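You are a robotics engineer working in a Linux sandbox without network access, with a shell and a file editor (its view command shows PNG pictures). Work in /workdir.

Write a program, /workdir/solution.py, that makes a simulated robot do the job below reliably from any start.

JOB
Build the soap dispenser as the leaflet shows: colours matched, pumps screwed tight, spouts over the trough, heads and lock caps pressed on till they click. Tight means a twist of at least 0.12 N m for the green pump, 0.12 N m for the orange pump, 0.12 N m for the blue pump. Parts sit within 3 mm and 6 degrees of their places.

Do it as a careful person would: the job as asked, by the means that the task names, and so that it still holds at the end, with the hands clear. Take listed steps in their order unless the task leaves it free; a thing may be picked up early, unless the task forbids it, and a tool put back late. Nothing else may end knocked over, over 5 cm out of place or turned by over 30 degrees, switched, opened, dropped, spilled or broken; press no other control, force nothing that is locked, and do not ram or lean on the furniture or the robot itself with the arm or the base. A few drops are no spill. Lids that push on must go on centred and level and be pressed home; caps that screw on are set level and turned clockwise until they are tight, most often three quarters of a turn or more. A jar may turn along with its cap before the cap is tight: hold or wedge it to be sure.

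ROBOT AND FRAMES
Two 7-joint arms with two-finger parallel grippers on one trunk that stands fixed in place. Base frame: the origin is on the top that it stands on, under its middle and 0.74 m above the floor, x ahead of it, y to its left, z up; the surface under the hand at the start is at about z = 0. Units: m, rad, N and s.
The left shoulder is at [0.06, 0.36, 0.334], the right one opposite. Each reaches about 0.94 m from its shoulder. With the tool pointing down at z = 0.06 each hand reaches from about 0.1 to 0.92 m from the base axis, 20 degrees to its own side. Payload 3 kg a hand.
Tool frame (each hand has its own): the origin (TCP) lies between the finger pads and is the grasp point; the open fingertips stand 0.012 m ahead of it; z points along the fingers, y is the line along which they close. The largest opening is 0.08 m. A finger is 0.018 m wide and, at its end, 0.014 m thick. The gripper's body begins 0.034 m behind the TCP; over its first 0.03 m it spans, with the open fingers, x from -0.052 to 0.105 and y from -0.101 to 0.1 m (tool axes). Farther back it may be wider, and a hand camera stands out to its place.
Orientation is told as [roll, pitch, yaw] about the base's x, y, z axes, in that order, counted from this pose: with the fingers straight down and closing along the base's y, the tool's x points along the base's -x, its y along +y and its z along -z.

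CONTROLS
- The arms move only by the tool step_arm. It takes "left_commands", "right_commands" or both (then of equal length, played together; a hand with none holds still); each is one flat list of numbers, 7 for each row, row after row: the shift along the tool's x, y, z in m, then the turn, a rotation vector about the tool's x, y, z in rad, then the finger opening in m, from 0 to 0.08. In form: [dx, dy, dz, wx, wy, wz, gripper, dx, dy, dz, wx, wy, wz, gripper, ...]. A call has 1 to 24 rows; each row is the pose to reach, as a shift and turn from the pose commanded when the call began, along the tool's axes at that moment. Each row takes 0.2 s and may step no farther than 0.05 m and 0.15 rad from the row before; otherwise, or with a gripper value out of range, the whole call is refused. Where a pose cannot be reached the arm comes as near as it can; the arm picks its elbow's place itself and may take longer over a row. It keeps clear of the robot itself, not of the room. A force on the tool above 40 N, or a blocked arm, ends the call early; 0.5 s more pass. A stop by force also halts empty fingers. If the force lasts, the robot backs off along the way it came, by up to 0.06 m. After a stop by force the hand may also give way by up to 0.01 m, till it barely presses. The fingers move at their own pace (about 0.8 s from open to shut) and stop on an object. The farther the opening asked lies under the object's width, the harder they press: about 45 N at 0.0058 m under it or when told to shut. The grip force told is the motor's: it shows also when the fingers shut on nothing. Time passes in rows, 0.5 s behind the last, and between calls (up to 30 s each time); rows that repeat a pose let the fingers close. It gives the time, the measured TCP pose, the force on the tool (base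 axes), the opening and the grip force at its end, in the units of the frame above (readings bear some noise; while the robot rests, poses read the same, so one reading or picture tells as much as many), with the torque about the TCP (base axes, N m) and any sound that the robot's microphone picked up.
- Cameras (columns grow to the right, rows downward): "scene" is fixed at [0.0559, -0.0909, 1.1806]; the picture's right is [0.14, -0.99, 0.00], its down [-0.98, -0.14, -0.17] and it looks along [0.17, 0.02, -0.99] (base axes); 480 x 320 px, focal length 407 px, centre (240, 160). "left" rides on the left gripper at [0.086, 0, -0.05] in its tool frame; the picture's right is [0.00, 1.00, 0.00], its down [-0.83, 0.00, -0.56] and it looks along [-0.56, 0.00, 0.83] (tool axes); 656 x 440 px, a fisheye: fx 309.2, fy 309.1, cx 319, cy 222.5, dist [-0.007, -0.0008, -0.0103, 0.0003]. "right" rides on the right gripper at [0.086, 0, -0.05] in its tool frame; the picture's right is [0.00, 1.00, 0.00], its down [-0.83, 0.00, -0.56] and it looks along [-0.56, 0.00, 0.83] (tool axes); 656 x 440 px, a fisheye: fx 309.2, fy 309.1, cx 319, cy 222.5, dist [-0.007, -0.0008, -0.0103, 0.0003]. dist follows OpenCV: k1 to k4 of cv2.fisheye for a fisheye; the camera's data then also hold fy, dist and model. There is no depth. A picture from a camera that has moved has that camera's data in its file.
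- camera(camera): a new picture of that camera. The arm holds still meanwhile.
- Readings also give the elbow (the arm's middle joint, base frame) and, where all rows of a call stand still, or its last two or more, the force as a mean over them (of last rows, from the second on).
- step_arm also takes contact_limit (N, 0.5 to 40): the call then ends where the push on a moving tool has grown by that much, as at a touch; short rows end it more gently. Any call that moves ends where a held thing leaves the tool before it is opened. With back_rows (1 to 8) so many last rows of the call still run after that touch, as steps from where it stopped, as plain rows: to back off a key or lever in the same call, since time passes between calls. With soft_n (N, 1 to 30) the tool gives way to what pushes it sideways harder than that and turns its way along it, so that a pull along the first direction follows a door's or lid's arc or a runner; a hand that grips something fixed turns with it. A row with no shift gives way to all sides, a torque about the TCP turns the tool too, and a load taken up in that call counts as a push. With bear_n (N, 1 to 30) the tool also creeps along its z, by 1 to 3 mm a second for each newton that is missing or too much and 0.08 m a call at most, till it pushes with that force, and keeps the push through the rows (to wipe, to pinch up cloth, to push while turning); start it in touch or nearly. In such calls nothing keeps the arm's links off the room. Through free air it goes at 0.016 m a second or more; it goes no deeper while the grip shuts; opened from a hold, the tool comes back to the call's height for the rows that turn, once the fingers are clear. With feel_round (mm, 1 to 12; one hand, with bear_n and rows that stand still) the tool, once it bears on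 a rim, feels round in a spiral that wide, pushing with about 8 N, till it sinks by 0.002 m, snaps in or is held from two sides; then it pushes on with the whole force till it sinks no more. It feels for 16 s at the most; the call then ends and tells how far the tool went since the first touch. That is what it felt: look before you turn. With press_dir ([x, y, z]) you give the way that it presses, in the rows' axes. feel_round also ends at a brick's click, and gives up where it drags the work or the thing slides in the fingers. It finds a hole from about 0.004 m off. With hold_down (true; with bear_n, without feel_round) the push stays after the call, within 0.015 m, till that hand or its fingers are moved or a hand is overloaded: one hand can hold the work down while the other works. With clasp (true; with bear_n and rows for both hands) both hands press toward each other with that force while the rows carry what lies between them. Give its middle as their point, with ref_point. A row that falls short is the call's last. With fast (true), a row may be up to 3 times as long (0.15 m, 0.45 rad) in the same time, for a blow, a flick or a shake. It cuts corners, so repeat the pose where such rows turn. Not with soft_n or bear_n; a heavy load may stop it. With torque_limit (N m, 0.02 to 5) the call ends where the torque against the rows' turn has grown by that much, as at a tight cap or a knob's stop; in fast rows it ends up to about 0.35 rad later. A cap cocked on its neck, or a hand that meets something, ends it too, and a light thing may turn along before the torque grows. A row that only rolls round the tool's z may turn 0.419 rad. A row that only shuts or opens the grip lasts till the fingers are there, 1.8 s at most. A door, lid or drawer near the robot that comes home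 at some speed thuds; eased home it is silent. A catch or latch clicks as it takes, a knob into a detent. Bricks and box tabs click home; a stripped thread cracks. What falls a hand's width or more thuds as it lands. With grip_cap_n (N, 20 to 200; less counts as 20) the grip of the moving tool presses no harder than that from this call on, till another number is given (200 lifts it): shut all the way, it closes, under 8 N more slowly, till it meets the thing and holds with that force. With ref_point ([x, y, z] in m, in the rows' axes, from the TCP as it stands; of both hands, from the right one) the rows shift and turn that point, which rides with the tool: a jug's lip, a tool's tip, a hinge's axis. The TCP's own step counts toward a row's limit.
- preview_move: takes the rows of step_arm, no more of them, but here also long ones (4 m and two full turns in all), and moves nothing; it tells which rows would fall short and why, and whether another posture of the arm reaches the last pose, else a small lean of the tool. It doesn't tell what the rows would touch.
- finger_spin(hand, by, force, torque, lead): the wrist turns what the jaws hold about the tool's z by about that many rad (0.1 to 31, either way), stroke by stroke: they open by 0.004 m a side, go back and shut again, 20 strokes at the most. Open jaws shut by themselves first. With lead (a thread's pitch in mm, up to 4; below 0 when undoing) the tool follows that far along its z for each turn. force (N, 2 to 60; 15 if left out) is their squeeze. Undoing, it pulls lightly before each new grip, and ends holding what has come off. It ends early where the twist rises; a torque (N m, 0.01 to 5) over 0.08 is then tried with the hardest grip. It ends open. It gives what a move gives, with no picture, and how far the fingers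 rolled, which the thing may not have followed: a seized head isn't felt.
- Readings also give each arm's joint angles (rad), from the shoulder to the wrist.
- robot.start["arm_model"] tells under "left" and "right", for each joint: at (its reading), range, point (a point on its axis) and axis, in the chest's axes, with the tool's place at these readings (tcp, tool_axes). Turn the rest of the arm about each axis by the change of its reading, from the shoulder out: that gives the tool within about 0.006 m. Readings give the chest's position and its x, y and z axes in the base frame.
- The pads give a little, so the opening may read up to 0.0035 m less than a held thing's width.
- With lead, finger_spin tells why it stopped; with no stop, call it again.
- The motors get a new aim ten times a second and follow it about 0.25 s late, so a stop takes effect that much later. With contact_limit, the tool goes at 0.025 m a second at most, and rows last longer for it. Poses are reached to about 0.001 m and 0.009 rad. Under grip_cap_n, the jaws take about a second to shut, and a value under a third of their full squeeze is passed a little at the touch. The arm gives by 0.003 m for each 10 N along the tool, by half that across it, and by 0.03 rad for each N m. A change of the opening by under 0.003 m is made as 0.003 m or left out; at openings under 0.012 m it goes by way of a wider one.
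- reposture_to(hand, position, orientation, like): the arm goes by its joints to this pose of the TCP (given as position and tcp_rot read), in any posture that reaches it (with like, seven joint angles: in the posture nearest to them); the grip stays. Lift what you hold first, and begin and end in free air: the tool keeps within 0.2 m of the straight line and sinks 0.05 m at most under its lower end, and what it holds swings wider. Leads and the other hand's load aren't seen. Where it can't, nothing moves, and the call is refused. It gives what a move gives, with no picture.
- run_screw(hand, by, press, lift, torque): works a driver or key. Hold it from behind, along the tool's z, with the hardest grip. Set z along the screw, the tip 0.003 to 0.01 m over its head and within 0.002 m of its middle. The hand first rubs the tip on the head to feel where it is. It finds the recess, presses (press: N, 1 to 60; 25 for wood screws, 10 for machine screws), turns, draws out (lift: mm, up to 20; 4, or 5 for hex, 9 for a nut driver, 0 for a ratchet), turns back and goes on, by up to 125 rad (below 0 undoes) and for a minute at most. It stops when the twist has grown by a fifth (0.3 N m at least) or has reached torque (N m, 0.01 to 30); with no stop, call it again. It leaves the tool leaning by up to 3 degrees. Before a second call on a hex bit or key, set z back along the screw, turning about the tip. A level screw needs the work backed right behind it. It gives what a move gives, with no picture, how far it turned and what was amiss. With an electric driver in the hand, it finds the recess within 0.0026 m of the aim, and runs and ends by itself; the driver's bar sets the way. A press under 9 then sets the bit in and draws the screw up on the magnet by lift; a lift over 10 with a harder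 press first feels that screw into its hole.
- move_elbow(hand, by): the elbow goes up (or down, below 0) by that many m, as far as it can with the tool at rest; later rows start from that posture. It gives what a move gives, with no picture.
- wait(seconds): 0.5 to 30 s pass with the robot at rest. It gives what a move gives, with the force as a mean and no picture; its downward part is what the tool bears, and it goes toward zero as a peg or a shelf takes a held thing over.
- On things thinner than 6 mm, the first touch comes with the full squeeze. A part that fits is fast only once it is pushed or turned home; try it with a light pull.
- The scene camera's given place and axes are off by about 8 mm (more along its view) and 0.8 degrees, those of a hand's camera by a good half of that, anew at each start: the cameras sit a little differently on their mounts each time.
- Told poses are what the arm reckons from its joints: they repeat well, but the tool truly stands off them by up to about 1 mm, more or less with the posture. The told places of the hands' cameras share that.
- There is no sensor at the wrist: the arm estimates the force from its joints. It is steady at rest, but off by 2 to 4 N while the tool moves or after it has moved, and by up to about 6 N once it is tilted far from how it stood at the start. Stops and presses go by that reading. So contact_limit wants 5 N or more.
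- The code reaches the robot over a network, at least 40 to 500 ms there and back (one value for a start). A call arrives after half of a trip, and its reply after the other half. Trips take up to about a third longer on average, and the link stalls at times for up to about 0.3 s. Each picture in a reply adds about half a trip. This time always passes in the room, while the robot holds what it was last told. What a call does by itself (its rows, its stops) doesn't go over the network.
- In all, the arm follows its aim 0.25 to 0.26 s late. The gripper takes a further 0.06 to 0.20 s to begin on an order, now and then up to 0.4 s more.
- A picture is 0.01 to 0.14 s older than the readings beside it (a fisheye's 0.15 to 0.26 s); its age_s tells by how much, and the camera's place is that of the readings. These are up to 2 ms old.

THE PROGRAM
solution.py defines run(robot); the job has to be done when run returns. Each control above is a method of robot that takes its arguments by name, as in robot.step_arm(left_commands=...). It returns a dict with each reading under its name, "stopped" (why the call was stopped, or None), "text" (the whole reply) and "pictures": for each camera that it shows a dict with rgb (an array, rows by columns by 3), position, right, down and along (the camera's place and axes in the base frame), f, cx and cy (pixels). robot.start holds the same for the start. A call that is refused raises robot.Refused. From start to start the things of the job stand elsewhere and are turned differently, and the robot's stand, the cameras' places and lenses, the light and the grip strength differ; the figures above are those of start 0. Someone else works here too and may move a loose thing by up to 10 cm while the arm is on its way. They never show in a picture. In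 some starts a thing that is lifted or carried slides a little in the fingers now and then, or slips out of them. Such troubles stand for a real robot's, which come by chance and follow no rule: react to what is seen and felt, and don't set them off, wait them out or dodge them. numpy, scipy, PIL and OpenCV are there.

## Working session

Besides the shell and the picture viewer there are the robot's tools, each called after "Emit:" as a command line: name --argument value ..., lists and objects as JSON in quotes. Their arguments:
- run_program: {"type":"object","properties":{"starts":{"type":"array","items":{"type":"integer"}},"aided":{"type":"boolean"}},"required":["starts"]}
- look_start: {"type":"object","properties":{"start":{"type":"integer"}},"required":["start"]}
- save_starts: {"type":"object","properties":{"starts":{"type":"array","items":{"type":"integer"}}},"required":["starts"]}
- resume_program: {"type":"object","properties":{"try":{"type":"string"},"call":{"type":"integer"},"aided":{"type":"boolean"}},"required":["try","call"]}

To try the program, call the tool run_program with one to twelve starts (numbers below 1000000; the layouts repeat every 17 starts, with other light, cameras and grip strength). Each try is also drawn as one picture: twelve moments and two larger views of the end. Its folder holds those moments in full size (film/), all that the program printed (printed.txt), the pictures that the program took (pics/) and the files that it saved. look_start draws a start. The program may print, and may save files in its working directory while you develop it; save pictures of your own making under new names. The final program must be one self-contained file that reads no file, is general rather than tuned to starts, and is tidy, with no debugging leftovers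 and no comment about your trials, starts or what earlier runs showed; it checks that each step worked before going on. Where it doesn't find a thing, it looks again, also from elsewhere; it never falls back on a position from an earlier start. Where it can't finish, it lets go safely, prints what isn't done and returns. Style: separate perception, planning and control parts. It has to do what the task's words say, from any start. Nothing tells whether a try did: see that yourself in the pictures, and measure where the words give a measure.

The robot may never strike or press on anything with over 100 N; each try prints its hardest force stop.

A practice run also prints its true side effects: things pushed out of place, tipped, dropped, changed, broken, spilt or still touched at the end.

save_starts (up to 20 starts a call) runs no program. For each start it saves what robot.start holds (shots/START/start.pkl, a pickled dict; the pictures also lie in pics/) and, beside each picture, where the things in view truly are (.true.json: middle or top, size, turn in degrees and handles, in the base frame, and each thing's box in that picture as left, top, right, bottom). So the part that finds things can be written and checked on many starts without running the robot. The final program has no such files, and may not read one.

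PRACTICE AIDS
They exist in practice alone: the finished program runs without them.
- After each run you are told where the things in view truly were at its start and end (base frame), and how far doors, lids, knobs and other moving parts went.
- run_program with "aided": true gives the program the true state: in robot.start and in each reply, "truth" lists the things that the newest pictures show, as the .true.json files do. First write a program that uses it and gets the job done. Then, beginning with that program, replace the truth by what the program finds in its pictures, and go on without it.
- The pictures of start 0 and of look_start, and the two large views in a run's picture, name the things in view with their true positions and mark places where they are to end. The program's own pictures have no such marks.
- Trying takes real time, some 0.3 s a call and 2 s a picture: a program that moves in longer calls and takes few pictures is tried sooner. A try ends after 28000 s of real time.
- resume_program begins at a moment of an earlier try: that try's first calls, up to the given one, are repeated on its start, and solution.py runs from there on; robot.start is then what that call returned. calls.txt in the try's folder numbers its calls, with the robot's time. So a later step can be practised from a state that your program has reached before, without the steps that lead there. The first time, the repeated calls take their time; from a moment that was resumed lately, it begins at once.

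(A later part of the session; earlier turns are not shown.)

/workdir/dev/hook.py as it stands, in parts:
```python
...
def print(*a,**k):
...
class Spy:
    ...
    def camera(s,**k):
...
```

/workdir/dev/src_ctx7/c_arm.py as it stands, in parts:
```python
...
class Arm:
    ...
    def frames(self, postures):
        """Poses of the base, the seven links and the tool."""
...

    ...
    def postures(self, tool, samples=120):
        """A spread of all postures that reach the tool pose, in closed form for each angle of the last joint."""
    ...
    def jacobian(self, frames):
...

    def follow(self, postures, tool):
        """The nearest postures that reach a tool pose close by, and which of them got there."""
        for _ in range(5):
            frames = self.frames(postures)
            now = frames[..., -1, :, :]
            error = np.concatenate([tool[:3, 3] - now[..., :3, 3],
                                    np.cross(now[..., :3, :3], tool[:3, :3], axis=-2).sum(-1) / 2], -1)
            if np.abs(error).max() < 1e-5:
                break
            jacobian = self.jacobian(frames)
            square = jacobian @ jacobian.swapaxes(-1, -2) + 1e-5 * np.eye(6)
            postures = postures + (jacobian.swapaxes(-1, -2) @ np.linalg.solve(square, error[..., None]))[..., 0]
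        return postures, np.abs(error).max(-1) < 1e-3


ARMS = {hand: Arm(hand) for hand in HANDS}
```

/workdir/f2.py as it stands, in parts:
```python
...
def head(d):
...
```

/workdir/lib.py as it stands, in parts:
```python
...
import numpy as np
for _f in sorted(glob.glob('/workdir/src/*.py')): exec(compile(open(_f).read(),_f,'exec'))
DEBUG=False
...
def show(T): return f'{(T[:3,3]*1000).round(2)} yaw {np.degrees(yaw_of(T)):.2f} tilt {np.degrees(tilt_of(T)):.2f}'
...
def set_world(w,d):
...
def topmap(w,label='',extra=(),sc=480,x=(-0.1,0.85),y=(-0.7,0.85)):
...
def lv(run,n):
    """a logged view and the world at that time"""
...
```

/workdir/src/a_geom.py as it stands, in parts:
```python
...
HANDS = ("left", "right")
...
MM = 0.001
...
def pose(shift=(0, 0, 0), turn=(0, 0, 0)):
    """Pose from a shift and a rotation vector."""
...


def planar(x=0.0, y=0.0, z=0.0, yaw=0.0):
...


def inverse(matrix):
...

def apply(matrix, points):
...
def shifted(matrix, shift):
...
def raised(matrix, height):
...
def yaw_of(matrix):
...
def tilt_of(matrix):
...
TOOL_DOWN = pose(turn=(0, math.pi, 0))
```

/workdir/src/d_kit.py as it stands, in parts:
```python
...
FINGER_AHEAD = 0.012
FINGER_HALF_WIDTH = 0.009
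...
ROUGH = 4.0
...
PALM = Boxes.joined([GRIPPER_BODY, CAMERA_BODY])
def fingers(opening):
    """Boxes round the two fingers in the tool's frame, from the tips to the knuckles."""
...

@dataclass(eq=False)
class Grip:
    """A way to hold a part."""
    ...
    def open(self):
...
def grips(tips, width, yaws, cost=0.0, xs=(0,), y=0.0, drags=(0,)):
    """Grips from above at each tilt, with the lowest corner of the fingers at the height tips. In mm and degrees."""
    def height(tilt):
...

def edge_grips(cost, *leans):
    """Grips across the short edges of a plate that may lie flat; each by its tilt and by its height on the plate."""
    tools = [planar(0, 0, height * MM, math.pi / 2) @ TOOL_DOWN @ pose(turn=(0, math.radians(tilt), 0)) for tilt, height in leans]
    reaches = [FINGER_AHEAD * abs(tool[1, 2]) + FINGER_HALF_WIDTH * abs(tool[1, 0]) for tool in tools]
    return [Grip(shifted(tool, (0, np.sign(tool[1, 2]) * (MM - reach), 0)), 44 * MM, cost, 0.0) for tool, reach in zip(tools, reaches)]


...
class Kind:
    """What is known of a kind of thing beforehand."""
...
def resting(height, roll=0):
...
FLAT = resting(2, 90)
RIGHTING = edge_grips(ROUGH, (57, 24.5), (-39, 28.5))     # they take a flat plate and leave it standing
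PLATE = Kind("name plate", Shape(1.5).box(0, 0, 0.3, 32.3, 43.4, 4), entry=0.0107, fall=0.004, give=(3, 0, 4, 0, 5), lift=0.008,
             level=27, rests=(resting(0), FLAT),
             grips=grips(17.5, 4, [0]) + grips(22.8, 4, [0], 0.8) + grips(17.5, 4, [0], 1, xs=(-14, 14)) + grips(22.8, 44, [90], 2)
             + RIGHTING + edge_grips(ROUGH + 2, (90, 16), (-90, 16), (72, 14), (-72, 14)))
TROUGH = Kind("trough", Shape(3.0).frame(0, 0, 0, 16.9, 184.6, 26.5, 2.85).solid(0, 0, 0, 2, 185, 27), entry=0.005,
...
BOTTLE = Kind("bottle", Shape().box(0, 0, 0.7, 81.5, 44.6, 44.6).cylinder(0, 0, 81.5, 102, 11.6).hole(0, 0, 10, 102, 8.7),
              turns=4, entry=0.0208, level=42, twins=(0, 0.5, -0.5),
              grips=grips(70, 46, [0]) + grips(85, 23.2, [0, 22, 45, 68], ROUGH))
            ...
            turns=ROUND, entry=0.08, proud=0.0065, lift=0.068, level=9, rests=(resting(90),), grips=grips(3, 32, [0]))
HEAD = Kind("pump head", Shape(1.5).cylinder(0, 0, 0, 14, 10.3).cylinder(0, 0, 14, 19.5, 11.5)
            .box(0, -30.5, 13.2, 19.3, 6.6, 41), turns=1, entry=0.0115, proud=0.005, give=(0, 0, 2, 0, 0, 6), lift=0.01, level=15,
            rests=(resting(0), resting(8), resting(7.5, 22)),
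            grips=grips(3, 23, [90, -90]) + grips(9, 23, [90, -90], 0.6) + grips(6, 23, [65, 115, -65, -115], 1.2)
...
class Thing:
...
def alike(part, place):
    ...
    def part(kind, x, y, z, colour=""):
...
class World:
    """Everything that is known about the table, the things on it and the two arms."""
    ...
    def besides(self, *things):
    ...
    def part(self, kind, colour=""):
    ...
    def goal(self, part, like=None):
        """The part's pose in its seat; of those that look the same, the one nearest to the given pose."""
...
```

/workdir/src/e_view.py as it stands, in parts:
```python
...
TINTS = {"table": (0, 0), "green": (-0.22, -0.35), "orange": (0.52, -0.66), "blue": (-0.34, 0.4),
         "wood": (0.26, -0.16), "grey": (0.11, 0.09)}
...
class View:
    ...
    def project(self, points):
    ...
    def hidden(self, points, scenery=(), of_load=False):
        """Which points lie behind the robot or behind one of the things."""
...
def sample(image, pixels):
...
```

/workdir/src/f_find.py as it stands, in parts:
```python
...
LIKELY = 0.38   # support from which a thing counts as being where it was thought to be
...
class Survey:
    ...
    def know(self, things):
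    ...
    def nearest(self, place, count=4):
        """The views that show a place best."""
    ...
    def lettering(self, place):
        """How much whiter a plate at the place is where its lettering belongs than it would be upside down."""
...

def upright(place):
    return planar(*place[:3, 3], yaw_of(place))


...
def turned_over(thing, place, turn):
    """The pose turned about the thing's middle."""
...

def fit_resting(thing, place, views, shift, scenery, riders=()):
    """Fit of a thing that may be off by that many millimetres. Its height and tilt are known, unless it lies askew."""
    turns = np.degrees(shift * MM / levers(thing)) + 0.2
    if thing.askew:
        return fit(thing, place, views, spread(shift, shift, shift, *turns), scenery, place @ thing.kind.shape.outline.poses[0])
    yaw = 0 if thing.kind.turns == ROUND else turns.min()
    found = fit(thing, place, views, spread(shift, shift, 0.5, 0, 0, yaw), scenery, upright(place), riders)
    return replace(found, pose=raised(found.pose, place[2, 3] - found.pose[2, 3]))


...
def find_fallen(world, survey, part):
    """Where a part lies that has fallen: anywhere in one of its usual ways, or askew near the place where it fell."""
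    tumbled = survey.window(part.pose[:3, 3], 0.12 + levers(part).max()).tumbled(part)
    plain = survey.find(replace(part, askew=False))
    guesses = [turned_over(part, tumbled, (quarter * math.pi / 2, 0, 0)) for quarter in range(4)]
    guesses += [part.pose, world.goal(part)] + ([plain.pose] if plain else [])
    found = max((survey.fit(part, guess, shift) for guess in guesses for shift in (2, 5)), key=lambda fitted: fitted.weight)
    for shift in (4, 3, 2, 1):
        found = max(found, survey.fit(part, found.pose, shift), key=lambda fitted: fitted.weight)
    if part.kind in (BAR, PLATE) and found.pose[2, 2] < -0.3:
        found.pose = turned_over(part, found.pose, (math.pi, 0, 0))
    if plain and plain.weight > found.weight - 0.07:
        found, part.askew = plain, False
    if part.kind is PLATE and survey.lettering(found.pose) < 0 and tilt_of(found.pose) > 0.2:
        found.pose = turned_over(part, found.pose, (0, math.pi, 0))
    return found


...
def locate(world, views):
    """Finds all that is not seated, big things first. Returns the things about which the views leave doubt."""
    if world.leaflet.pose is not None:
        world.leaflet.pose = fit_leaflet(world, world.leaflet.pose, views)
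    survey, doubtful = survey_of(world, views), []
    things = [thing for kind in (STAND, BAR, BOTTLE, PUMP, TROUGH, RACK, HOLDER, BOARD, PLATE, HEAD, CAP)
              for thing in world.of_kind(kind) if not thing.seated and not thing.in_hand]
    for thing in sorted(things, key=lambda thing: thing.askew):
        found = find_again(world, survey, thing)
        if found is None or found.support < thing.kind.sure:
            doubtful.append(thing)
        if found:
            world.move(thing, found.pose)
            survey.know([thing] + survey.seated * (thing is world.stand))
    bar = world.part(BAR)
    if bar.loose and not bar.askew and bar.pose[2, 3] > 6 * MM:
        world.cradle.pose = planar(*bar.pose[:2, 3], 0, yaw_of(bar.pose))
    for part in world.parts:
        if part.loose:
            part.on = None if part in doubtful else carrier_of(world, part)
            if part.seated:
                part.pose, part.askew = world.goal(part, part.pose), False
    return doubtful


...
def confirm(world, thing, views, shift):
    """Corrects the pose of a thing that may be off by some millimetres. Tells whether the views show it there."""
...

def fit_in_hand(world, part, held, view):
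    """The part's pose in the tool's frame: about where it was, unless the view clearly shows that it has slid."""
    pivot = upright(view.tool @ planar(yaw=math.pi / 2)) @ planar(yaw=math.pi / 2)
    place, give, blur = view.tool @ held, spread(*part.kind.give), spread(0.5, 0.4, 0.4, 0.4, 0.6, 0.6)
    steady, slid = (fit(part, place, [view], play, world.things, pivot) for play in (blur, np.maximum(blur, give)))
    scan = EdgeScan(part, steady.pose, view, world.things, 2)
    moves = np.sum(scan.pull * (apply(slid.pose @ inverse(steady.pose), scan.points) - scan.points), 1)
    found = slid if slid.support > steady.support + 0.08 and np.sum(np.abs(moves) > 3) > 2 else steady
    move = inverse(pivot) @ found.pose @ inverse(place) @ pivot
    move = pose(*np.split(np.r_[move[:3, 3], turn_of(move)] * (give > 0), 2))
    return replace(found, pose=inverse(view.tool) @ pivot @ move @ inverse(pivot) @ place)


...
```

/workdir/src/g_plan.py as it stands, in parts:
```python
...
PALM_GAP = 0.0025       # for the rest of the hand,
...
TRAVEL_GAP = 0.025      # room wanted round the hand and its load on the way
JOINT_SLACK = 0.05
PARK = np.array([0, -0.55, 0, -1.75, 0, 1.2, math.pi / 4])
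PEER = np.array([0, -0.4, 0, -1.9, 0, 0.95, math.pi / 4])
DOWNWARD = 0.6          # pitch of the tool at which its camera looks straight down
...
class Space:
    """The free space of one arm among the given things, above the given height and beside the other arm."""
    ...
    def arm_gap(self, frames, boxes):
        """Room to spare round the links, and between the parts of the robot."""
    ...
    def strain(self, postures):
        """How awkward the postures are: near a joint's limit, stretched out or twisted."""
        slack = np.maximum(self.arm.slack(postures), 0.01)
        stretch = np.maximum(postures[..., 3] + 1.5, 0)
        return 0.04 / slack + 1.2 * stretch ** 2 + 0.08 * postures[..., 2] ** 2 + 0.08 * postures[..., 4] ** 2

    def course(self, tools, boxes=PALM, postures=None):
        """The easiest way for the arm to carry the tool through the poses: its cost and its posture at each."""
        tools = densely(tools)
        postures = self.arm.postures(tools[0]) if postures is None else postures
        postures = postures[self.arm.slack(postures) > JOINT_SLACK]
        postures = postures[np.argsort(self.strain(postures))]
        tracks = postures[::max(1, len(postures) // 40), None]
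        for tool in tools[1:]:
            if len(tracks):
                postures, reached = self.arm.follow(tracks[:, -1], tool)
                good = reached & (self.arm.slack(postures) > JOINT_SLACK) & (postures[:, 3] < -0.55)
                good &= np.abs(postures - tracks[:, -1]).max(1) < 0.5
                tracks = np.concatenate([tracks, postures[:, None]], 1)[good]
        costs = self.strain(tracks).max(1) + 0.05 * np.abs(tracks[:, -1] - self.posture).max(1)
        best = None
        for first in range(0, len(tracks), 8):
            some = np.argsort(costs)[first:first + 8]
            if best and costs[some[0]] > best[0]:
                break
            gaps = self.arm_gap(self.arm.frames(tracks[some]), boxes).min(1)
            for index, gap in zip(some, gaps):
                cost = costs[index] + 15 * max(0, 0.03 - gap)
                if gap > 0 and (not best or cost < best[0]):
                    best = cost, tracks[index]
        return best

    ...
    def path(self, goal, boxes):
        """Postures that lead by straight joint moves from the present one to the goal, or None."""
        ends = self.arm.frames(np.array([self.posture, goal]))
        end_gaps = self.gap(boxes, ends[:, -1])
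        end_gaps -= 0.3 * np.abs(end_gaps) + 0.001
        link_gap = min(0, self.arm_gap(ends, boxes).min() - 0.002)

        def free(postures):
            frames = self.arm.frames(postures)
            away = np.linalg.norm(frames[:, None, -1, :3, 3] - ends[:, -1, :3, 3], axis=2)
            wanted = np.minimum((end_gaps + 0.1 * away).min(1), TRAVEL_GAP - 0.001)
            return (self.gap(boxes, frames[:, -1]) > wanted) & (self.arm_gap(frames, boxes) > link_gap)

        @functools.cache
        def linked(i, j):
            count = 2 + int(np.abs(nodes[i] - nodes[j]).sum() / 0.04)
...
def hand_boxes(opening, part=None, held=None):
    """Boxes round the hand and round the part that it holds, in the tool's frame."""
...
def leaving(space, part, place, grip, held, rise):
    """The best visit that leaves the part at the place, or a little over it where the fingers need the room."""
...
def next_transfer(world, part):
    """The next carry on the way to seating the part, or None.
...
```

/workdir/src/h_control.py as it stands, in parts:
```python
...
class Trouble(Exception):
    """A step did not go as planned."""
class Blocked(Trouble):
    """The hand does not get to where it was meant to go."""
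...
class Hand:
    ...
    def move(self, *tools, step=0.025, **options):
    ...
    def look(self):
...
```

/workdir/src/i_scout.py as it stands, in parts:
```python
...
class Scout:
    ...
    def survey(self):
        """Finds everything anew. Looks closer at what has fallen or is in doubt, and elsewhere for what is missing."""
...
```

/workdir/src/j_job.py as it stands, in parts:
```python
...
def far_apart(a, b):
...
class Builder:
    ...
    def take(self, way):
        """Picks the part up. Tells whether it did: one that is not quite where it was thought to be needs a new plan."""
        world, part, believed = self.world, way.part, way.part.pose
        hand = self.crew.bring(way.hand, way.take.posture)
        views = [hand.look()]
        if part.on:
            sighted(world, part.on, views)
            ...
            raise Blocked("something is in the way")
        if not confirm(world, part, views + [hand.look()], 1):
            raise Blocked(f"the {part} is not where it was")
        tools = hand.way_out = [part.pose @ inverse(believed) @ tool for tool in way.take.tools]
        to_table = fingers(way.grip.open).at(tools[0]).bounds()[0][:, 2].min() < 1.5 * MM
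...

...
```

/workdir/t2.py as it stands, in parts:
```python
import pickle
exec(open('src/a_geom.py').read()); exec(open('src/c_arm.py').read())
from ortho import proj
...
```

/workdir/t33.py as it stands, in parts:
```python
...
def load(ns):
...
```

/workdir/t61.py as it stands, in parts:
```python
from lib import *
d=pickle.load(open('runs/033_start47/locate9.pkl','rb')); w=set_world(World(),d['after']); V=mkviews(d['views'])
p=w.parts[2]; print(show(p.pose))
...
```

View /workdir/pics/a.png

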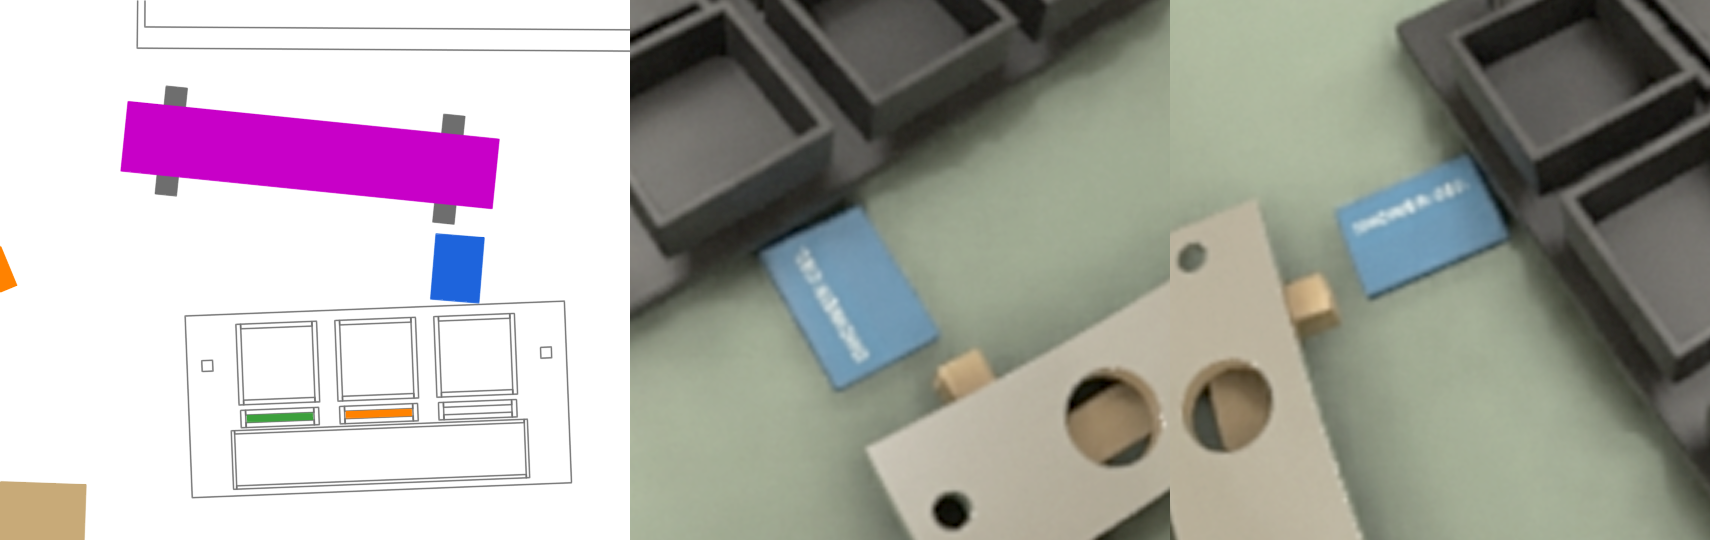

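```bash
cd /workdir; mkdir -p dev/src_ctx9 && cp src/*.py dev/src_ctx9/
python3 - <<'EOF'
import re
def sub(f,a,b,n=1):
    s=open(f).read(); assert s.count(a)>=1,(f,a); open(f,'w').write(s.replace(a,b,n))
# --- arm
sub('src/c_arm.py','''    def follow(self, postures, tool):''','''    def agility(self, frames):
        """The Jacobian's least singular value. Where it is small, the force that the arm reckons is far off."""
        return np.linalg.svd(self.jacobian(frames), compute_uv=False)[..., -1]

    def follow(self, postures, tool):''')
# --- plan
sub('src/g_plan.py','''JOINT_SLACK = 0.05
''','''JOINT_SLACK = 0.05
AGILITY = 0.035
''')
sub('src/g_plan.py','''        """How awkward the postures are: near a joint's limit, stretched out or twisted."""
        slack = np.maximum(self.arm.slack(postures), 0.01)
        stretch = np.maximum(postures[..., 3] + 1.5, 0)
        return 0.04 / slack + 1.2 * stretch ** 2 + 0.08 * postures[..., 2] ** 2 + 0.08 * postures[..., 4] ** 2''',
'''        """How awkward the postures are: near a joint's limit, stretched out, folded up or twisted."""
        slack = np.maximum(self.arm.slack(postures), 0.01)
        stretch, fold = np.maximum(postures[..., 3] + 1.5, 0), np.maximum(-2.8 - postures[..., 3], 0)
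        return 0.04 / slack + 1.2 * stretch ** 2 + 8 * fold + 0.08 * postures[..., 2] ** 2 + 0.08 * postures[..., 4] ** 2''')
sub('src/g_plan.py','''            gaps = self.arm_gap(self.arm.frames(tracks[some]), boxes).min(1)
            for index, gap in zip(some, gaps):
                cost = costs[index] + 15 * max(0, 0.03 - gap)
                if gap > 0 and (not best or cost < best[0]):''','''            frames = self.arm.frames(tracks[some])
            for index, gap, agility in zip(some, self.arm_gap(frames, boxes).min(1), self.arm.agility(frames).min(1)):
                cost = costs[index] + 15 * max(0, 0.03 - gap) + 30 * max(0, 2 * AGILITY - agility)
                if gap > 0 and agility > AGILITY and (not best or cost < best[0]):''')
sub('src/g_plan.py','''        link_gap = min(0, self.arm_gap(ends, boxes).min() - 0.002)
''','''        link_gap = min(0, self.arm_gap(ends, boxes).min() - 0.002)
        agility = min(AGILITY, 0.7 * self.arm.agility(ends).min())
''')
sub('src/g_plan.py','''            return (self.gap(boxes, frames[:, -1]) > wanted) & (self.arm_gap(frames, boxes) > link_gap)''',
'''            return ((self.gap(boxes, frames[:, -1]) > wanted) & (self.arm_gap(frames, boxes) > link_gap)
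                    & (self.arm.agility(frames) > agility))''')
# --- kit
s=open('src/d_kit.py').read()
a=s.index('def edge_grips'); b=s.index('@dataclass(eq=False)\nclass Kind')
s=s[:a]+'''def edge_grips(cost, tilts, x=0.0, z=16.3, rolls=(0,)):
    """Grips on a plate that may lie flat, reaching just past its middle: across its length, or rolled, across its height."""
    for tilt, roll in itertools.product(np.radians(tilts), np.radians(rolls)):
        tool = pose((x * MM, 0, z * MM), (0, roll, 0)) @ planar(yaw=math.pi / 2) @ TOOL_DOWN @ pose(turn=(0, tilt, 0))
        reach = FINGER_AHEAD * abs(tool[1, 2]) + FINGER_HALF_WIDTH * abs(tool[1, 0])
        yield Grip(shifted(tool, (0, np.sign(tool[1, 2]) * (MM - reach), 0)), (32 if roll else 44) * MM, cost, 0.0)


'''+s[b:]
open('src/d_kit.py','w').write(s)
sub('src/d_kit.py','''RIGHTING = edge_grips(ROUGH, (57, 24.5), (-39, 28.5))     # they take a flat plate and leave it standing
''','''RIGHTING = [*edge_grips(2.2, [57], z=24.5), *edge_grips(2.2, [-39], z=28.5)]     # they can stand a flat plate up
FETCHING = [grip for x, z, rolls in ((0, 16, [0]), (0, 7, [0]), (0, 26, [0]), (0, 16.3, [90]), (13, 16.3, [90]), (-13, 16.3, [90]))
            for tilts, cost in (([90, -90], ROUGH), ([70, -70, 110, -110], ROUGH + 0.5)) for grip in edge_grips(cost, tilts, x, z, rolls)]
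''')
sub('src/d_kit.py','''             + RIGHTING + edge_grips(ROUGH + 2, (90, 16), (-90, 16), (72, 14), (-72, 14)))''','''             + RIGHTING + FETCHING)''')
sub('src/d_kit.py','''              turns=4, entry=0.0208, level=42, twins=(0, 0.5, -0.5),''','''              turns=4, entry=0.0208, level=42, rests=(resting(0), resting(22.7, 90)), twins=(0, 0.5, -0.5),''')
sub('src/d_kit.py','''HEAD = Kind(''','''NODDING = resting(5, 20)
HEAD = Kind(''')
sub('src/d_kit.py','''rests=(resting(0), resting(8), resting(7.5, 22)),''','''rests=(resting(0), resting(8), NODDING),''')
EOF
grep -n "period = " src/f_find.py; grep -n "def lettering" -A12 src/f_find.py | head -3
```

```text
108:            period = 2 * math.pi / kind.turns
172:    def lettering(self, place):
173-        """How much whiter a plate at the place is where its lettering belongs than it would be upside down."""
174-        total = 0.0
```

```bash
cd /workdir; python3 - <<'EOF'
def sub(f,a,b,n=1):
    s=open(f).read(); assert s.count(a)>=1,(f,a); open(f,'w').write(s.replace(a,b,n))
F='src/f_find.py'
sub(F,'''            period = 2 * math.pi / kind.turns
''','''            period = 2 * math.pi / (1 if tilt_of(rest) else kind.turns)
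''')
s=open(F).read(); a=s.index('    def lettering(self'); b=s.index('def upright(place)')
s=s[:a].rstrip()+'\n\n\n'+s[b:]; open(F,'w').write(s)
sub(F,'''def fit_resting(thing''','''def lettering(place, views, scenery):
    """How much whiter a plate at the place is where its lettering belongs than where it would be upside down."""
    total = 0.0
    for view in views:
        face = math.copysign(2 * MM, apply(inverse(place), view.pose[:3, 3])[1])
        rows = [apply(place, np.linspace((-0.016, face, z), (0.016, face, z), 24)) for z in (0.0107, 0.0217)]
        tints = [sample(view.raw_tint, view.project(row)) - view.camera.table_tint - TINTS["grey"] for row in rows]
        shown = ~view.hidden(rows[0], scenery) & ~view.hidden(rows[1], scenery)
        total += np.sum((np.linalg.norm(tints[0], axis=1) - np.linalg.norm(tints[1], axis=1))[shown])
    return total


def right_way_up(thing, place, views, scenery):
    """The pose itself, or for a fallen plate its twin if the lettering says so."""
    if thing.kind is PLATE and tilt_of(place) > 0.2 and lettering(place, views, scenery) < 0:
        return turned_over(thing, place, (0, math.pi, 0))
    return place


def fit_resting(thing''')
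sub(F,'''    if part.kind is PLATE and survey.lettering(found.pose) < 0 and tilt_of(found.pose) > 0.2:
        found.pose = turned_over(part, found.pose, (0, math.pi, 0))
    return found
''','''    return found
''')
sub(F,'''            world.move(thing, found.pose)
            survey.know([thing]''','''            world.move(thing, right_way_up(thing, found.pose, survey.nearest(found.pose), survey.known))
            survey.know([thing]''')
sub(F,'''def fit_in_hand(world''','''def fit_head(head, views, scenery):
    """A head rests level or nods on its spout. Gives its pose and whether it nods."""
    def fitted(rest, askew):
        place = planar(*head.pose[:2, 3], 0, yaw_of(head.pose)) @ rest
        for some, shift in ((views[:1], 3), (views[:1], 1), (views, 1)):
            found = fit_resting(replace(head, askew=askew), place, some, shift, scenery)
            place = found.pose
        return found

    level = max((fitted(rest, False) for rest in HEAD.rests if rest is not NODDING), key=lambda found: found.support)
    nodding = fitted(NODDING, True)
    return (nodding.pose, True) if nodding.support > level.support + 0.1 else (level.pose, False)


def examine(world, part, views):
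    """Settles how a part lies that is about to be taken. Tells whether it is still there in the last of the views."""
    scenery = world.besides(part)
    if fit_resting(part, part.pose, views[-1:], 1, scenery).support < LIKELY / 2:
        return False
    if part.kind is HEAD and tilt_of(part.pose) < 0.6:
        part.pose, part.askew = fit_head(part, views, scenery)
    part.pose = right_way_up(part, part.pose, views, scenery)
    return confirm(world, part, views, 1)


def fit_in_hand(world''')
J='src/j_job.py'
sub(J,'''        if not confirm(world, part, views + [hand.look()], 1):
            raise Blocked(f"the {part} is not where it was")
''','''        if not examine(world, part, views + [hand.look()]):
            raise Trouble(f"the {part} is not where it was")
        if far_apart(part.pose, believed):
            return False
''')
EOF
cat > t62.py <<'EOF'
from lib import *
import re
def truth(run,n,name):
    for t in pickle.load(open(f'{run}/v{n}.pkl','rb')).get('truth') or []:
        if t['name']==name: return t
for f in sorted(glob.glob('runs/029_*/log.txt')+glob.glob('runs/03[13]_*/log.txt')):
    run=f[:-8]; L=open(f).read().split('\n')
    for i,l in enumerate(L):
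        m=re.match(r'== .* take (\w+ (pump head|name plate))',l)
        if not m: continue
        ns=sorted({int(x) for k in L[i+1:i+9] for x in re.findall(r'fit v(\d+) '+m[1]+r' [13]\.',k)})
        if len(ns)<2: continue
        v,w=lv(run,ns[0]); v2,w=lv(run,ns[1]); h=[p for p in w.parts if str(p)==m[1]][0]; t=truth(run,ns[0],str(h))
        if h.kind is PLATE:
            print(run[5:],m[1][0],ns[0],'plate tilt',round(np.degrees(tilt_of(h.pose))),[round(lettering(h.pose,[x],w.besides(h)),1) for x in (v,v2)]) if tilt_of(h.pose)>0.2 else None
        else:
            ok=examine(w,h,[v,v2])
            print(run[5:],m[1][0],ns[0],ok,h.askew,((np.array(t['centre'])-apply(h.pose,(0,-.0205,.01)))@h.pose[:3,:3]*1000).round(1) if t else '',round(np.degrees(tilt_of(h.pose))),t and t['tilt'])
EOF
python3 t62.py
```

```text
029_start34 b 132 True True [-0.2 -0.8  0. ] 19 22
029_start35 o 143 True False [-0.5  0.7  0. ] 0 0
029_start38 g 144 True False [-0.8 -1.1  0. ] 0 0
029_start38 o 148 True False [-0.2 -0.1  0. ] 0 0
029_start38 b 152 True False [-0.2 -1.4  0. ] 0 0
029_start41 g 105 True False [ 0.4 -0.4  0. ] 0 0
029_start41 o 110 True False [0.8 1.4 0. ] 0 0
029_start42 g 129 True False [-0.   1.3  0. ] 0 0
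029_start42 o 133 False False [-0.3  1.4  0.2] 0 0
029_start42 o 151 True False [-1.  1.  0.] 0 0
029_start42 b 173 True False [0.3 1.4 0. ] 0 0
029_start42 b 193 True False [0.1 0.2 0. ] 0 0
029_start42 b 211 True False [-0.5  0.6  0. ] 0 0
029_start43 g 123 True False [0.9 1.4 0. ] 0 0
029_start43 o 127 True False [-0.5 -0.6  0. ] 0 0
029_start43 b 131 True False [-0.3 -0.7  0. ] 0 0
029_start44 b 148 True False [-0.  -1.4  0. ] 0 0
031_start38 o 90 True False [-0.4  1.5  0. ] 0 0
031_start39 o 85 True False [-0.5 -0.8  0. ] 0 0
033_start47 g 66 plate tilt 90 [np.float64(4.7), np.float64(2.9)]
033_start47 g 71 plate tilt 90 [np.float64(7.6), np.float64(5.5)]
033_start47 g 90 plate tilt 90 [np.float64(7.6), np.float64(0.1)]
033_start47 g 104 plate tilt 90 [np.float64(-7.3), np.float64(-6.9)]
033_start48 g 130 False False [0.5 0.8 0. ] 0 0
033_start48 g 144 True True [ 1.2 -2.6 -1.1] 17 17
033_start48 o 149 True False [0.4 1.7 0. ] 0 0
033_start48 b 154 True False [0.1 1.  0. ] 0 0
```

```bash
cd /workdir; cat t40.py; cat > t63.py <<'EOF'
from lib import *
d=pickle.load(open('runs/033_start47/locate9.pkl','rb')); w=set_world(World(),d['after'])
p=w.parts[2]
for k in range(3):
    t=time.time(); T=next_transfer(w,p)
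    print(T.part,T.hand,p.kind.grips.index(T.grip) if T.grip in p.kind.grips else -1,T.grip.width,T.grip.cost,round(T.take.cost,2),round(T.leave.cost,2),T.seats,show(T.leave.place),T.leave.short,round(time.time()-t))
    if T.seats: break
    T.part.pose=T.leave.place; T.part.on=None
EOF
(python3 t21.py 0 1 2 3 4 5 6 7 8 > /tmp/a1 2>&1 &) ; python3 t63.py; python3 t21.py 9 10 11 12 13 14 15 16; sleep 20; cat /tmp/a1
```

```text
from lib import *
for run in sys.argv[1:]:
    i=int(run.split('start')[1]); d=pickle.load(open(f'{run}/locate1.pkl','rb')); V=mkviews(d['views']); w=set_world(World(),d['before']); t=time.time()
    w.leaflet.pose=planar(*w.leaflet.pose[:2,3],0,yaw_of(w.leaflet.pose))@LEAFLET.rests[0]
    D=locate(w,V); print(run,[str(x) for x in D],errs(i,w),[(c.pose[:2,3]*1000).round().tolist() for c in w.of_kind(CAP) if c.pose is not None],show(w.leaflet.pose),round(time.time()-t),flush=True)
blue name plate right 71 0.032 4.0 0.38 0.41 False [ 580.  -297.5    2. ] yaw 0.00 tilt 90.00 0 2
blue name plate right 45 0.044 2.2 0.69 0.78 True [287.15 101.78  10.2 ] yaw 92.25 tilt 0.00 0 2
9 RELAY-bar:r0.0+0.4+0.3 RELAY-plat:l2.2+0.9+1.0 plat plat:l0.6+2.4+1.0 plat:l0.9+0.6+1.3 trou:l1.3+0.3+1.8 bott bott bott bar cap cap pump pump pump head head head 41
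10 RELAY-bar:l0.0+0.4+0.3 plat plat plat trou:r1.3+0.2+1.4 bott bott bott bar cap cap pump pump pump head head head 83
11 RELAY-bar:l5.0+0.4+0.3 plat plat:r2.0+0.4+0.3 plat:l2.3+1.6+0.2 trou bott bott bott bar cap cap pump pump pump head head head 40
12 RELAY-bar:l0.0+0.1+0.3 plat plat:l2.9+0.4+0.4 plat:r0.6+1.0+1.8 trou bott bott bott bar cap:r1.2+1.3+0.1 cap pump pump pump head head:r1.8+0.2+1.4 head 104
13 RELAY-bar:r4.0+0.3+0.2 RELAY-plat:l2.2+1.2+0.4 plat plat:l0.3+2.1+0.8 RELAY-plat:l2.2+0.6+0.4 plat trou bott bott bott bar cap cap pump pump pump RELAY-head:l4.0+0.1+0.6 head head head 45
14 RELAY-bar:r0.0+0.1+0.7 plat:r2.6+1.4+0.9 plat:l0.3+2.1+0.7 plat:l0.9+0.3+1.3 trou bott bott bott bar cap cap pump pump pump RELAY-head:l4.0+0.2+0.8 head head head 62
15 plat plat plat:r0.3+1.1+2.0 trou bott bott bott RELAY-bar:l4.0+0.3+0.2 bar cap cap pump pump pump head:r0.6+2.3+1.1 head head 47
16 RELAY-bar:r0.0+0.4+0.3 plat:l1.9+2.2+0.9 plat:l0.6+1.4+1.0 plat trou bott bott bott bar cap cap pump pump pump head head head 107
0 RELAY-bar:l0.0+0.1+0.3 plat plat plat trou bott bott bott bar cap cap pump pump pump head head head:r0.6+2.0+0.2 54
```

```bash
cd /workdir; python3 t40.py runs/029_start{34,35,36,37,38,39,40,41,42,43,44,45} 2>&1 | cut -c1-200; cat /tmp/a1
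```

```text
runs/029_start34 [] green bottle!3/3 blue bottle!1/-3 lock cap!250/0 blue pump head!3/-1 [[96.0, -142.0], [260.0, 47.0]] [ 528.59 -180.37    2.54] yaw -90.98 tilt 60.92 46
runs/029_start35 ['orange bottle'] blue bottle!0/-3 lock cap!344/0 [[276.0, 134.0], [398.0, 455.0]] [479.69 319.93   2.23] yaw -84.31 tilt 61.30 49
runs/029_start36 [] blue bottle!1/-4 lock cap!211/0 [[176.0, -58.0], [128.0, 147.0]] [534.75 -60.06   1.29] yaw -87.84 tilt 61.21 44
runs/029_start37 [] lock cap!378/0 [[184.0, -335.0], [336.0, 10.0]] [ 521.27 -359.21    1.99] yaw -92.26 tilt 61.07 42
runs/029_start38 ['orange bottle', 'lock cap'] lock cap!319/0 [[175.0, 72.0], [131.0, -243.0]] [540.01 -87.25   4.13] yaw -88.28 tilt 61.64 47
runs/029_start39 ['orange bottle', 'lock cap', 'lock cap'] lock cap!383/0 [[161.0, 86.0], [394.0, -215.0]] [525.84 -48.59   0.82] yaw -90.59 tilt 61.18 50
runs/029_start40 [] lock cap!416/0 [[435.0, 492.0], [707.0, 175.0]] [547.94 385.96   2.05] yaw -89.72 tilt 60.65 44
runs/029_start41 [] lock cap!69/0 [[335.0, -220.0], [363.0, -283.0]] [510.05 -96.91   2.46] yaw -89.07 tilt 61.45 45
runs/029_start42 [] orange bottle!1/4 lock cap!457/0 [[105.0, -2.0], [391.0, -360.0]] [ 524.81 -374.78    0.61] yaw -93.05 tilt 61.20 43
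runs/029_start43 [] lock cap!312/0 [[167.0, 610.0], [389.0, 389.0]] [528.   197.88   1.97] yaw -92.95 tilt 61.93 47
runs/029_start44 [] lock cap!146/0 [[204.0, -179.0], [243.0, -320.0]] [ 542.11 -149.51    2.24] yaw -89.83 tilt 61.37 37
runs/029_start45 [] lock cap!68/0 orange pump head!3/-1 [[196.0, -36.0], [227.0, -97.0]] [ 518.94 -172.65    1.41] yaw -88.96 tilt 61.37 37
0 RELAY-bar:l0.0+0.1+0.3 plat plat plat trou bott bott bott bar cap cap pump pump pump head head head:r0.6+2.0+0.2 54
1 RELAY-bar:r0.0+0.3+0.3 RELAY-plat:l1.3+1.9+0.2 RELAY-trou:l0.6+0.5+0.3 RELAY-plat:l1.2+0.4+0.2 plat:l0.3+0.2+2.1 plat:l0.0+0.2+2.5 trou:l1.3+0.1+2.2 bott:r1.2+1.9+0.4 bott bott bar cap cap pump pump pump head:l1.5+4.3+1.7 head head 678
2 RELAY-bar:l0.0+0.3+0.3 plat plat plat:l2.3+1.6+0.2 trou bott bott bott bar cap cap pump pump pump RELAY-head:r4.3+1.9+0.5 head head head 44
3 RELAY-cap:l5.4+1.0+0.2 plat plat RELAY-plat:l2.2+0.4+0.5 plat trou bott bott bott bar cap cap pump pump pump head head:r0.6+1.5+0.5 RELAY-head:r5.2+2.3+0.4 head 77
4 plat plat plat trou bott bott bott RELAY-bar:l4.0+0.3+0.2 bar cap cap pump pump pump head head head 23
5 plat plat plat:l2.3+1.7+0.8 trou bott bott bott bar cap cap pump pump pump head:r2.1+2.3+0.8 head:r2.1+0.8+0.1 head 43
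6 RELAY-bar:l0.0+0.4+0.3 plat plat plat trou bott bott bott bar cap cap:l1.2+1.3+0.2 pump pump pump head head:r1.8+0.5+0.2 head 37
7 RELAY-bar:l0.0+0.3+0.3 plat plat plat trou:l2.3+0.7+0.6 bott bott RELAY-bott:r4.9+1.2+0.1 bott bar cap cap pump pump pump head head head 37
8 plat plat plat trou bott bott bott bar cap cap pump pump pump head:r0.9+1.2+1.3 head head:l1.8+0.7+0.3 46
```

```bash
cd /workdir; cat > t64.py <<'EOF'
from lib import *
import builtins
def timed(name):
    f=globals_[name]
    def g(world,part,*a,**k):
        t=time.time(); r=f(world,part,*a,**k)
        if time.time()-t>3: print('   ',name,part,round(time.time()-t),r if name=='ease' else bool(r),flush=True)
        return r
    globals_[name]=g
globals_=next_transfer.__globals__
for n in ('ease','relay','hemmed_in'): timed(n)
w=found(int(sys.argv[1]))
for p in w.parts[:int(sys.argv[2])]:
    for k in range(4):
        T=next_transfer(w,p); print(p,'->',T.part,T.seats,flush=True)
        T.part.pose=T.leave.place; T.part.on=None
        if T.seats: break
    p.pose=w.goal(p); p.on=w.stand
cv2.imwrite('pics/a.png',topmap(found(int(sys.argv[1])),sc=700))
EOF
timeout 300 python3 t64.py 1 1
```

```text
green name plate -> lock bar False
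    relay green name plate 81 False
    relay orange name plate 8 True
green name plate -> orange name plate False
```

View /workdir/pics/a.png

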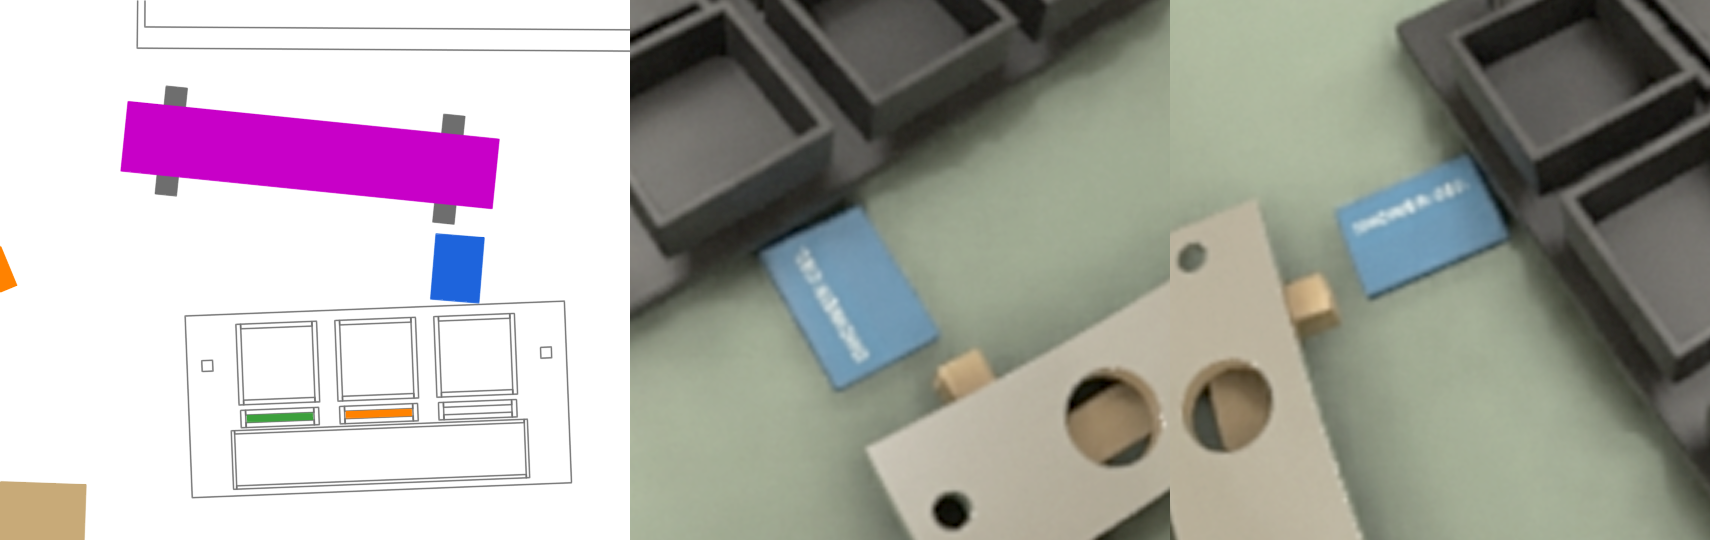

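```bash
cd /workdir; cat > t65.py <<'EOF'
from lib import *
import collections
w=found(1); cv2.imwrite('pics/a.png',topmap(w,sc=800,x=(-0.1,0.7),y=(-0.2,0.85)))
w.parts[7].pose=planar(0.5,-0.4)
p=w.parts[0]
for hand in HANDS:
    S=Space(w,hand,w.besides(p))
    for k,g in enumerate(p.kind.grips):
        if g.rough: continue
        held=inverse(g.tool)
        for pl in alike(p,w.goal(p)):
            tool=pl@g.tool; a=S.gap(PALM,[tool],0.02)[0]; b=S.gap(fingers(g.open),[tool],0.01)[0]
            Q=S.arm.postures(tool); Q=Q[S.arm.slack(Q)>JOINT_SLACK]
            if len(Q) and a>PALM_GAP:
                F=S.arm.frames(Q); gp=S.arm_gap(F,hand_boxes(g.open,p,held)); ag=S.arm.agility(F)
                if gp.max()>0:
                    v=leaving(S,p,pl,g,held,p.kind.entry)
                    print(hand,k,round(g.cost,1),f'palm {a*1000:.0f} fing {b*1000:.1f} arm {gp.max()*1000:.0f} ag {ag[gp>0].max():.3f} q4 {Q[gp>0,3].max():.2f}',v and round(v.cost,2))
EOF
timeout 300 python3 t65.py
```

```text
left 36 2.0 palm 5 fing 3.4 arm 25 ag 0.062 q4 -2.81 None
```

View /workdir/pics/a.png

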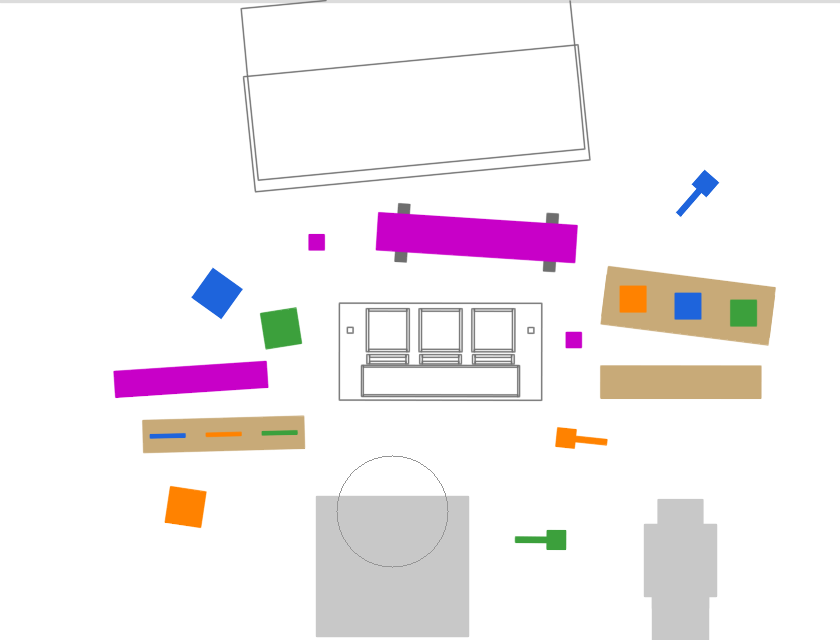

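```bash
cd /workdir; cat > t66.py <<'EOF'
from lib import *
w=found(1); w.parts[7].pose=planar(0.5,-0.4)
p=w.parts[0]
for hand in HANDS:
    S=Space(w,hand,w.besides(p))
    for k,g in enumerate(p.kind.grips):
        if g.rough: continue
        held=inverse(g.tool)
        for short in (0,0.004):
          for pl in alike(p,raised(w.goal(p),short)):
            tool=pl@g.tool; a=S.gap(PALM,[tool],0.02)[0]; b=S.gap(fingers(g.open),[tool],0.01)[0]
            Q=S.arm.postures(tool); Q=Q[S.arm.slack(Q)>JOINT_SLACK]
            if len(Q) and a>-0.003:
                F=S.arm.frames(Q); gp=S.arm_gap(F,hand_boxes(g.open,p,held)); ag=S.arm.agility(F)
                if gp.max()>-0.008:
                    v=leaving(S,p,pl,g,held,p.kind.entry)
                    print(hand,k,short,round(g.cost,1),f'palm {a*1000:.0f} fing {b*1000:.1f} arm {gp.max()*1000:.0f} ag {ag[gp>gp.max()-.005].max():.3f} q4 {Q[gp>gp.max()-.005,3].max():.2f}',v and round(v.cost,2))
EOF
timeout 300 python3 t66.py; sed 's#/workdir/src/#/workdir/dev/src_ctx9/#' lib.py > /tmp/lib.py; cp t21.py /tmp/; cd /tmp && timeout 250 python3 t21.py 1
```

```text
left 24 0.004 1.9 palm -0 fing 2.1 arm -7 ag 0.196 q4 -2.63 None
left 34 0 2.2 palm 6 fing -1.9 arm -8 ag 0.135 q4 -2.94 None
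left 34 0.004 2.2 palm 10 fing 2.1 arm -7 ag 0.135 q4 -2.95 None
left 36 0 2.0 palm 6 fing 3.4 arm -5 ag 0.061 q4 -2.82 None
left 36 0 2.0 palm 5 fing 3.4 arm 25 ag 0.062 q4 -2.81 None
left 36 0.004 2.0 palm 6 fing 7.4 arm -4 ag 0.056 q4 -2.82 None
left 36 0.004 2.0 palm 5 fing 7.4 arm 28 ag 0.058 q4 -2.82 None
left 37 0 2.3 palm -2 fing 3.7 arm 15 ag 0.120 q4 -2.67 None
left 37 0.004 2.3 palm -2 fing 7.4 arm 15 ag 0.117 q4 -2.67 None
left 38 0 2.3 palm -2 fing 3.7 arm 18 ag 0.122 q4 -2.67 None
left 38 0.004 2.3 palm -2 fing 7.4 arm 21 ag 0.120 q4 -2.67 None
right 24 0.004 1.9 palm -0 fing 2.1 arm -7 ag 0.174 q4 -0.98 None
right 34 0 2.2 palm 6 fing -1.9 arm -8 ag 0.176 q4 -1.29 None
right 34 0.004 2.2 palm 10 fing 2.1 arm -7 ag 0.177 q4 -1.29 None
right 36 0 2.0 palm 6 fing 3.4 arm -5 ag 0.107 q4 -1.16 None
right 36 0 2.0 palm 5 fing 3.4 arm -3 ag 0.107 q4 -1.16 None
right 36 0.004 2.0 palm 6 fing 7.4 arm -5 ag 0.107 q4 -1.17 None
right 36 0.004 2.0 palm 5 fing 7.4 arm -4 ag 0.108 q4 -1.16 None
right 37 0 2.3 palm -2 fing 3.7 arm 15 ag 0.095 q4 -1.07 None
right 37 0.004 2.3 palm -2 fing 7.4 arm 15 ag 0.095 q4 -1.07 None
right 38 0 2.3 palm -2 fing 3.7 arm 18 ag 0.095 q4 -1.06 None
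right 38 0.004 2.3 palm -2 fing 7.4 arm 21 ag 0.095 q4 -1.07 None
1 RELAY-bar:r0.0+0.3+0.3 RELAY-plat:l0.0+2.4+0.1 plat:l2.0+0.1+2.5 plat:l2.9+0.5+0.6 plat:l1.6+0.5+1.7 trou:l1.3+0.2+2.0 bott:l1.2+0.6+1.1 bott bott bar cap cap pump pump pump head:l1.5+2.1+1.3 head head 114
```

```bash
cd /workdir; grep -n "40 N\|above 40\|force on the tool" runs/033_start47/log.txt | grep -v "changed" | cut -c1-260 | head; cat > t67.py <<'EOF'
from lib import *
arm=ARMS['left']
def amp(q):
    J=arm.jacobian(arm.frames(q)); P=np.linalg.pinv(J.swapaxes(-1,-2))
    return np.linalg.svd(P[...,:3,:],compute_uv=False)[...,0], np.linalg.svd(J,compute_uv=False)[...,-1], np.linalg.norm(P[...,5,:],axis=-1)
print('park',amp(PARK))
a=np.array([0.382, 0.035, 0.382, -2.635, 2.555, 3.472, 3.447]); b=np.array([-0.056, -0.095, 0.311, -2.726, 1.802, 3.108, 2.734])
print(np.array(amp(np.linspace(a,b,6))).round(3))
w=found(1); p=w.parts[0]; g=p.kind.grips[36]; S=Space(w,'left',w.besides(p,w.parts[7]))
for pl in alike(p,w.goal(p)):
    tool=pl@g.tool; Q=arm.postures(tool); Q=Q[arm.slack(Q)>0.05]; gp=S.arm_gap(arm.frames(Q),hand_boxes(g.open)); Q=Q[gp>0]
    if not len(Q): continue
    rows=[]
    for z in np.arange(0,0.13,0.02):
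        Q,ok=arm.follow(Q,raised(tool,z)); rows.append(np.c_[np.array(amp(Q)).T[:,:2],Q[:,3]])
    rows=np.array(rows)
    for k in range(0,len(Q),max(1,len(Q)//8)): print(Q[k].round(2),rows[:,k,0].round(1),rows[:,k,1].min().round(3),rows[:,k,2].min().round(2))
Q=np.array([S.course([planar(x,y,0.05,yaw)@TOOL_DOWN])[1][0] for x,y,yaw in [(0.4,0.0,0),(0.3,0.1,1.5),(0.45,-0.1,1),(0.3,0.6,0),(0.2,0.1,0)]]); print(np.array(amp(Q)).round(3))
EOF
timeout 300 python3 t67.py
```

```text
5:     t=211.9 z=107.8 F=[-0.7  1.1 -2.1] Tz=0.15 w=0.0801  stopped (left hand): the force on the tool passed its limit at 40 N (the readings are from after the stop); the commanded pose is now the measured one
6:!! green name plate: the left arm was stopped on its way: stopped (left hand): the force on the tool passed its limit at 40 N (the readings are from after the stop); the commanded pose is now the measured one
park (array(5.7762), array(0.1687), np.float64(0.9473058942952373))
[[ 17.864  32.805 112.38   87.508  35.812  23.126]
 [  0.051   0.028   0.008   0.011   0.026   0.04 ]
 [  1.989   3.34   10.221   7.096   2.663   1.676]]
[ 0.21 -1.15 -0.54 -3.34 -0.59  2.15 -2.02] [60.  44.  20.1 18.6 18.6 17.7 16.2] 0.016 -3.36
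[ 2.18  0.36 -2.35 -2.86 -2.68  3.73  0.19] [51.3 38.5 33.7 39.6 20.1 12.4  9.6] 0.019 -2.94
[ 0.83 -0.3  -0.65 -2.84 -3.48  3.71  1.27] [34.1 34.2 36.  83.2 16.7 11.3  8.9] 0.012 -2.88
[ 0.96 -0.34 -0.75 -2.85 -3.56  3.72  1.39] [22.9 27.4 29.7 35.6 19.7 12.2  9.5] 0.027 -2.85
[ 0.68 -0.27 -0.53 -2.83 -3.4   3.7   1.16] [15.3 20.  21.2 18.8 13.3  9.8  8.1] 0.044 -2.84
[-0.75 -0.29  0.64 -2.84  3.47  3.71  0.37] [18.5 23.4 25.2 24.7 16.3 11.1  8.8] 0.038 -2.84
[-1.04 -0.4   0.85 -2.87  3.67  3.75  0.11] [27.5 30.6 33.2 55.2 19.1 12.3  9.7] 0.018 -2.87
[-2.33  0.29  2.5  -2.84  2.81  3.71  1.26] [41.2 36.8 36.4 81.5 16.4 11.1  8.8] 0.012 -2.9
[-2.1   0.37  2.33 -2.86  2.66  3.74  1.46] [59.5 38.6 33.3 37.6 20.  12.4  9.6] 0.016 -2.95
[[ 4.359 13.06   5.16  13.254 12.497]
 [ 0.225  0.075  0.189  0.074  0.076]
 [ 0.915  0.964  0.934  0.974  0.836]]
```

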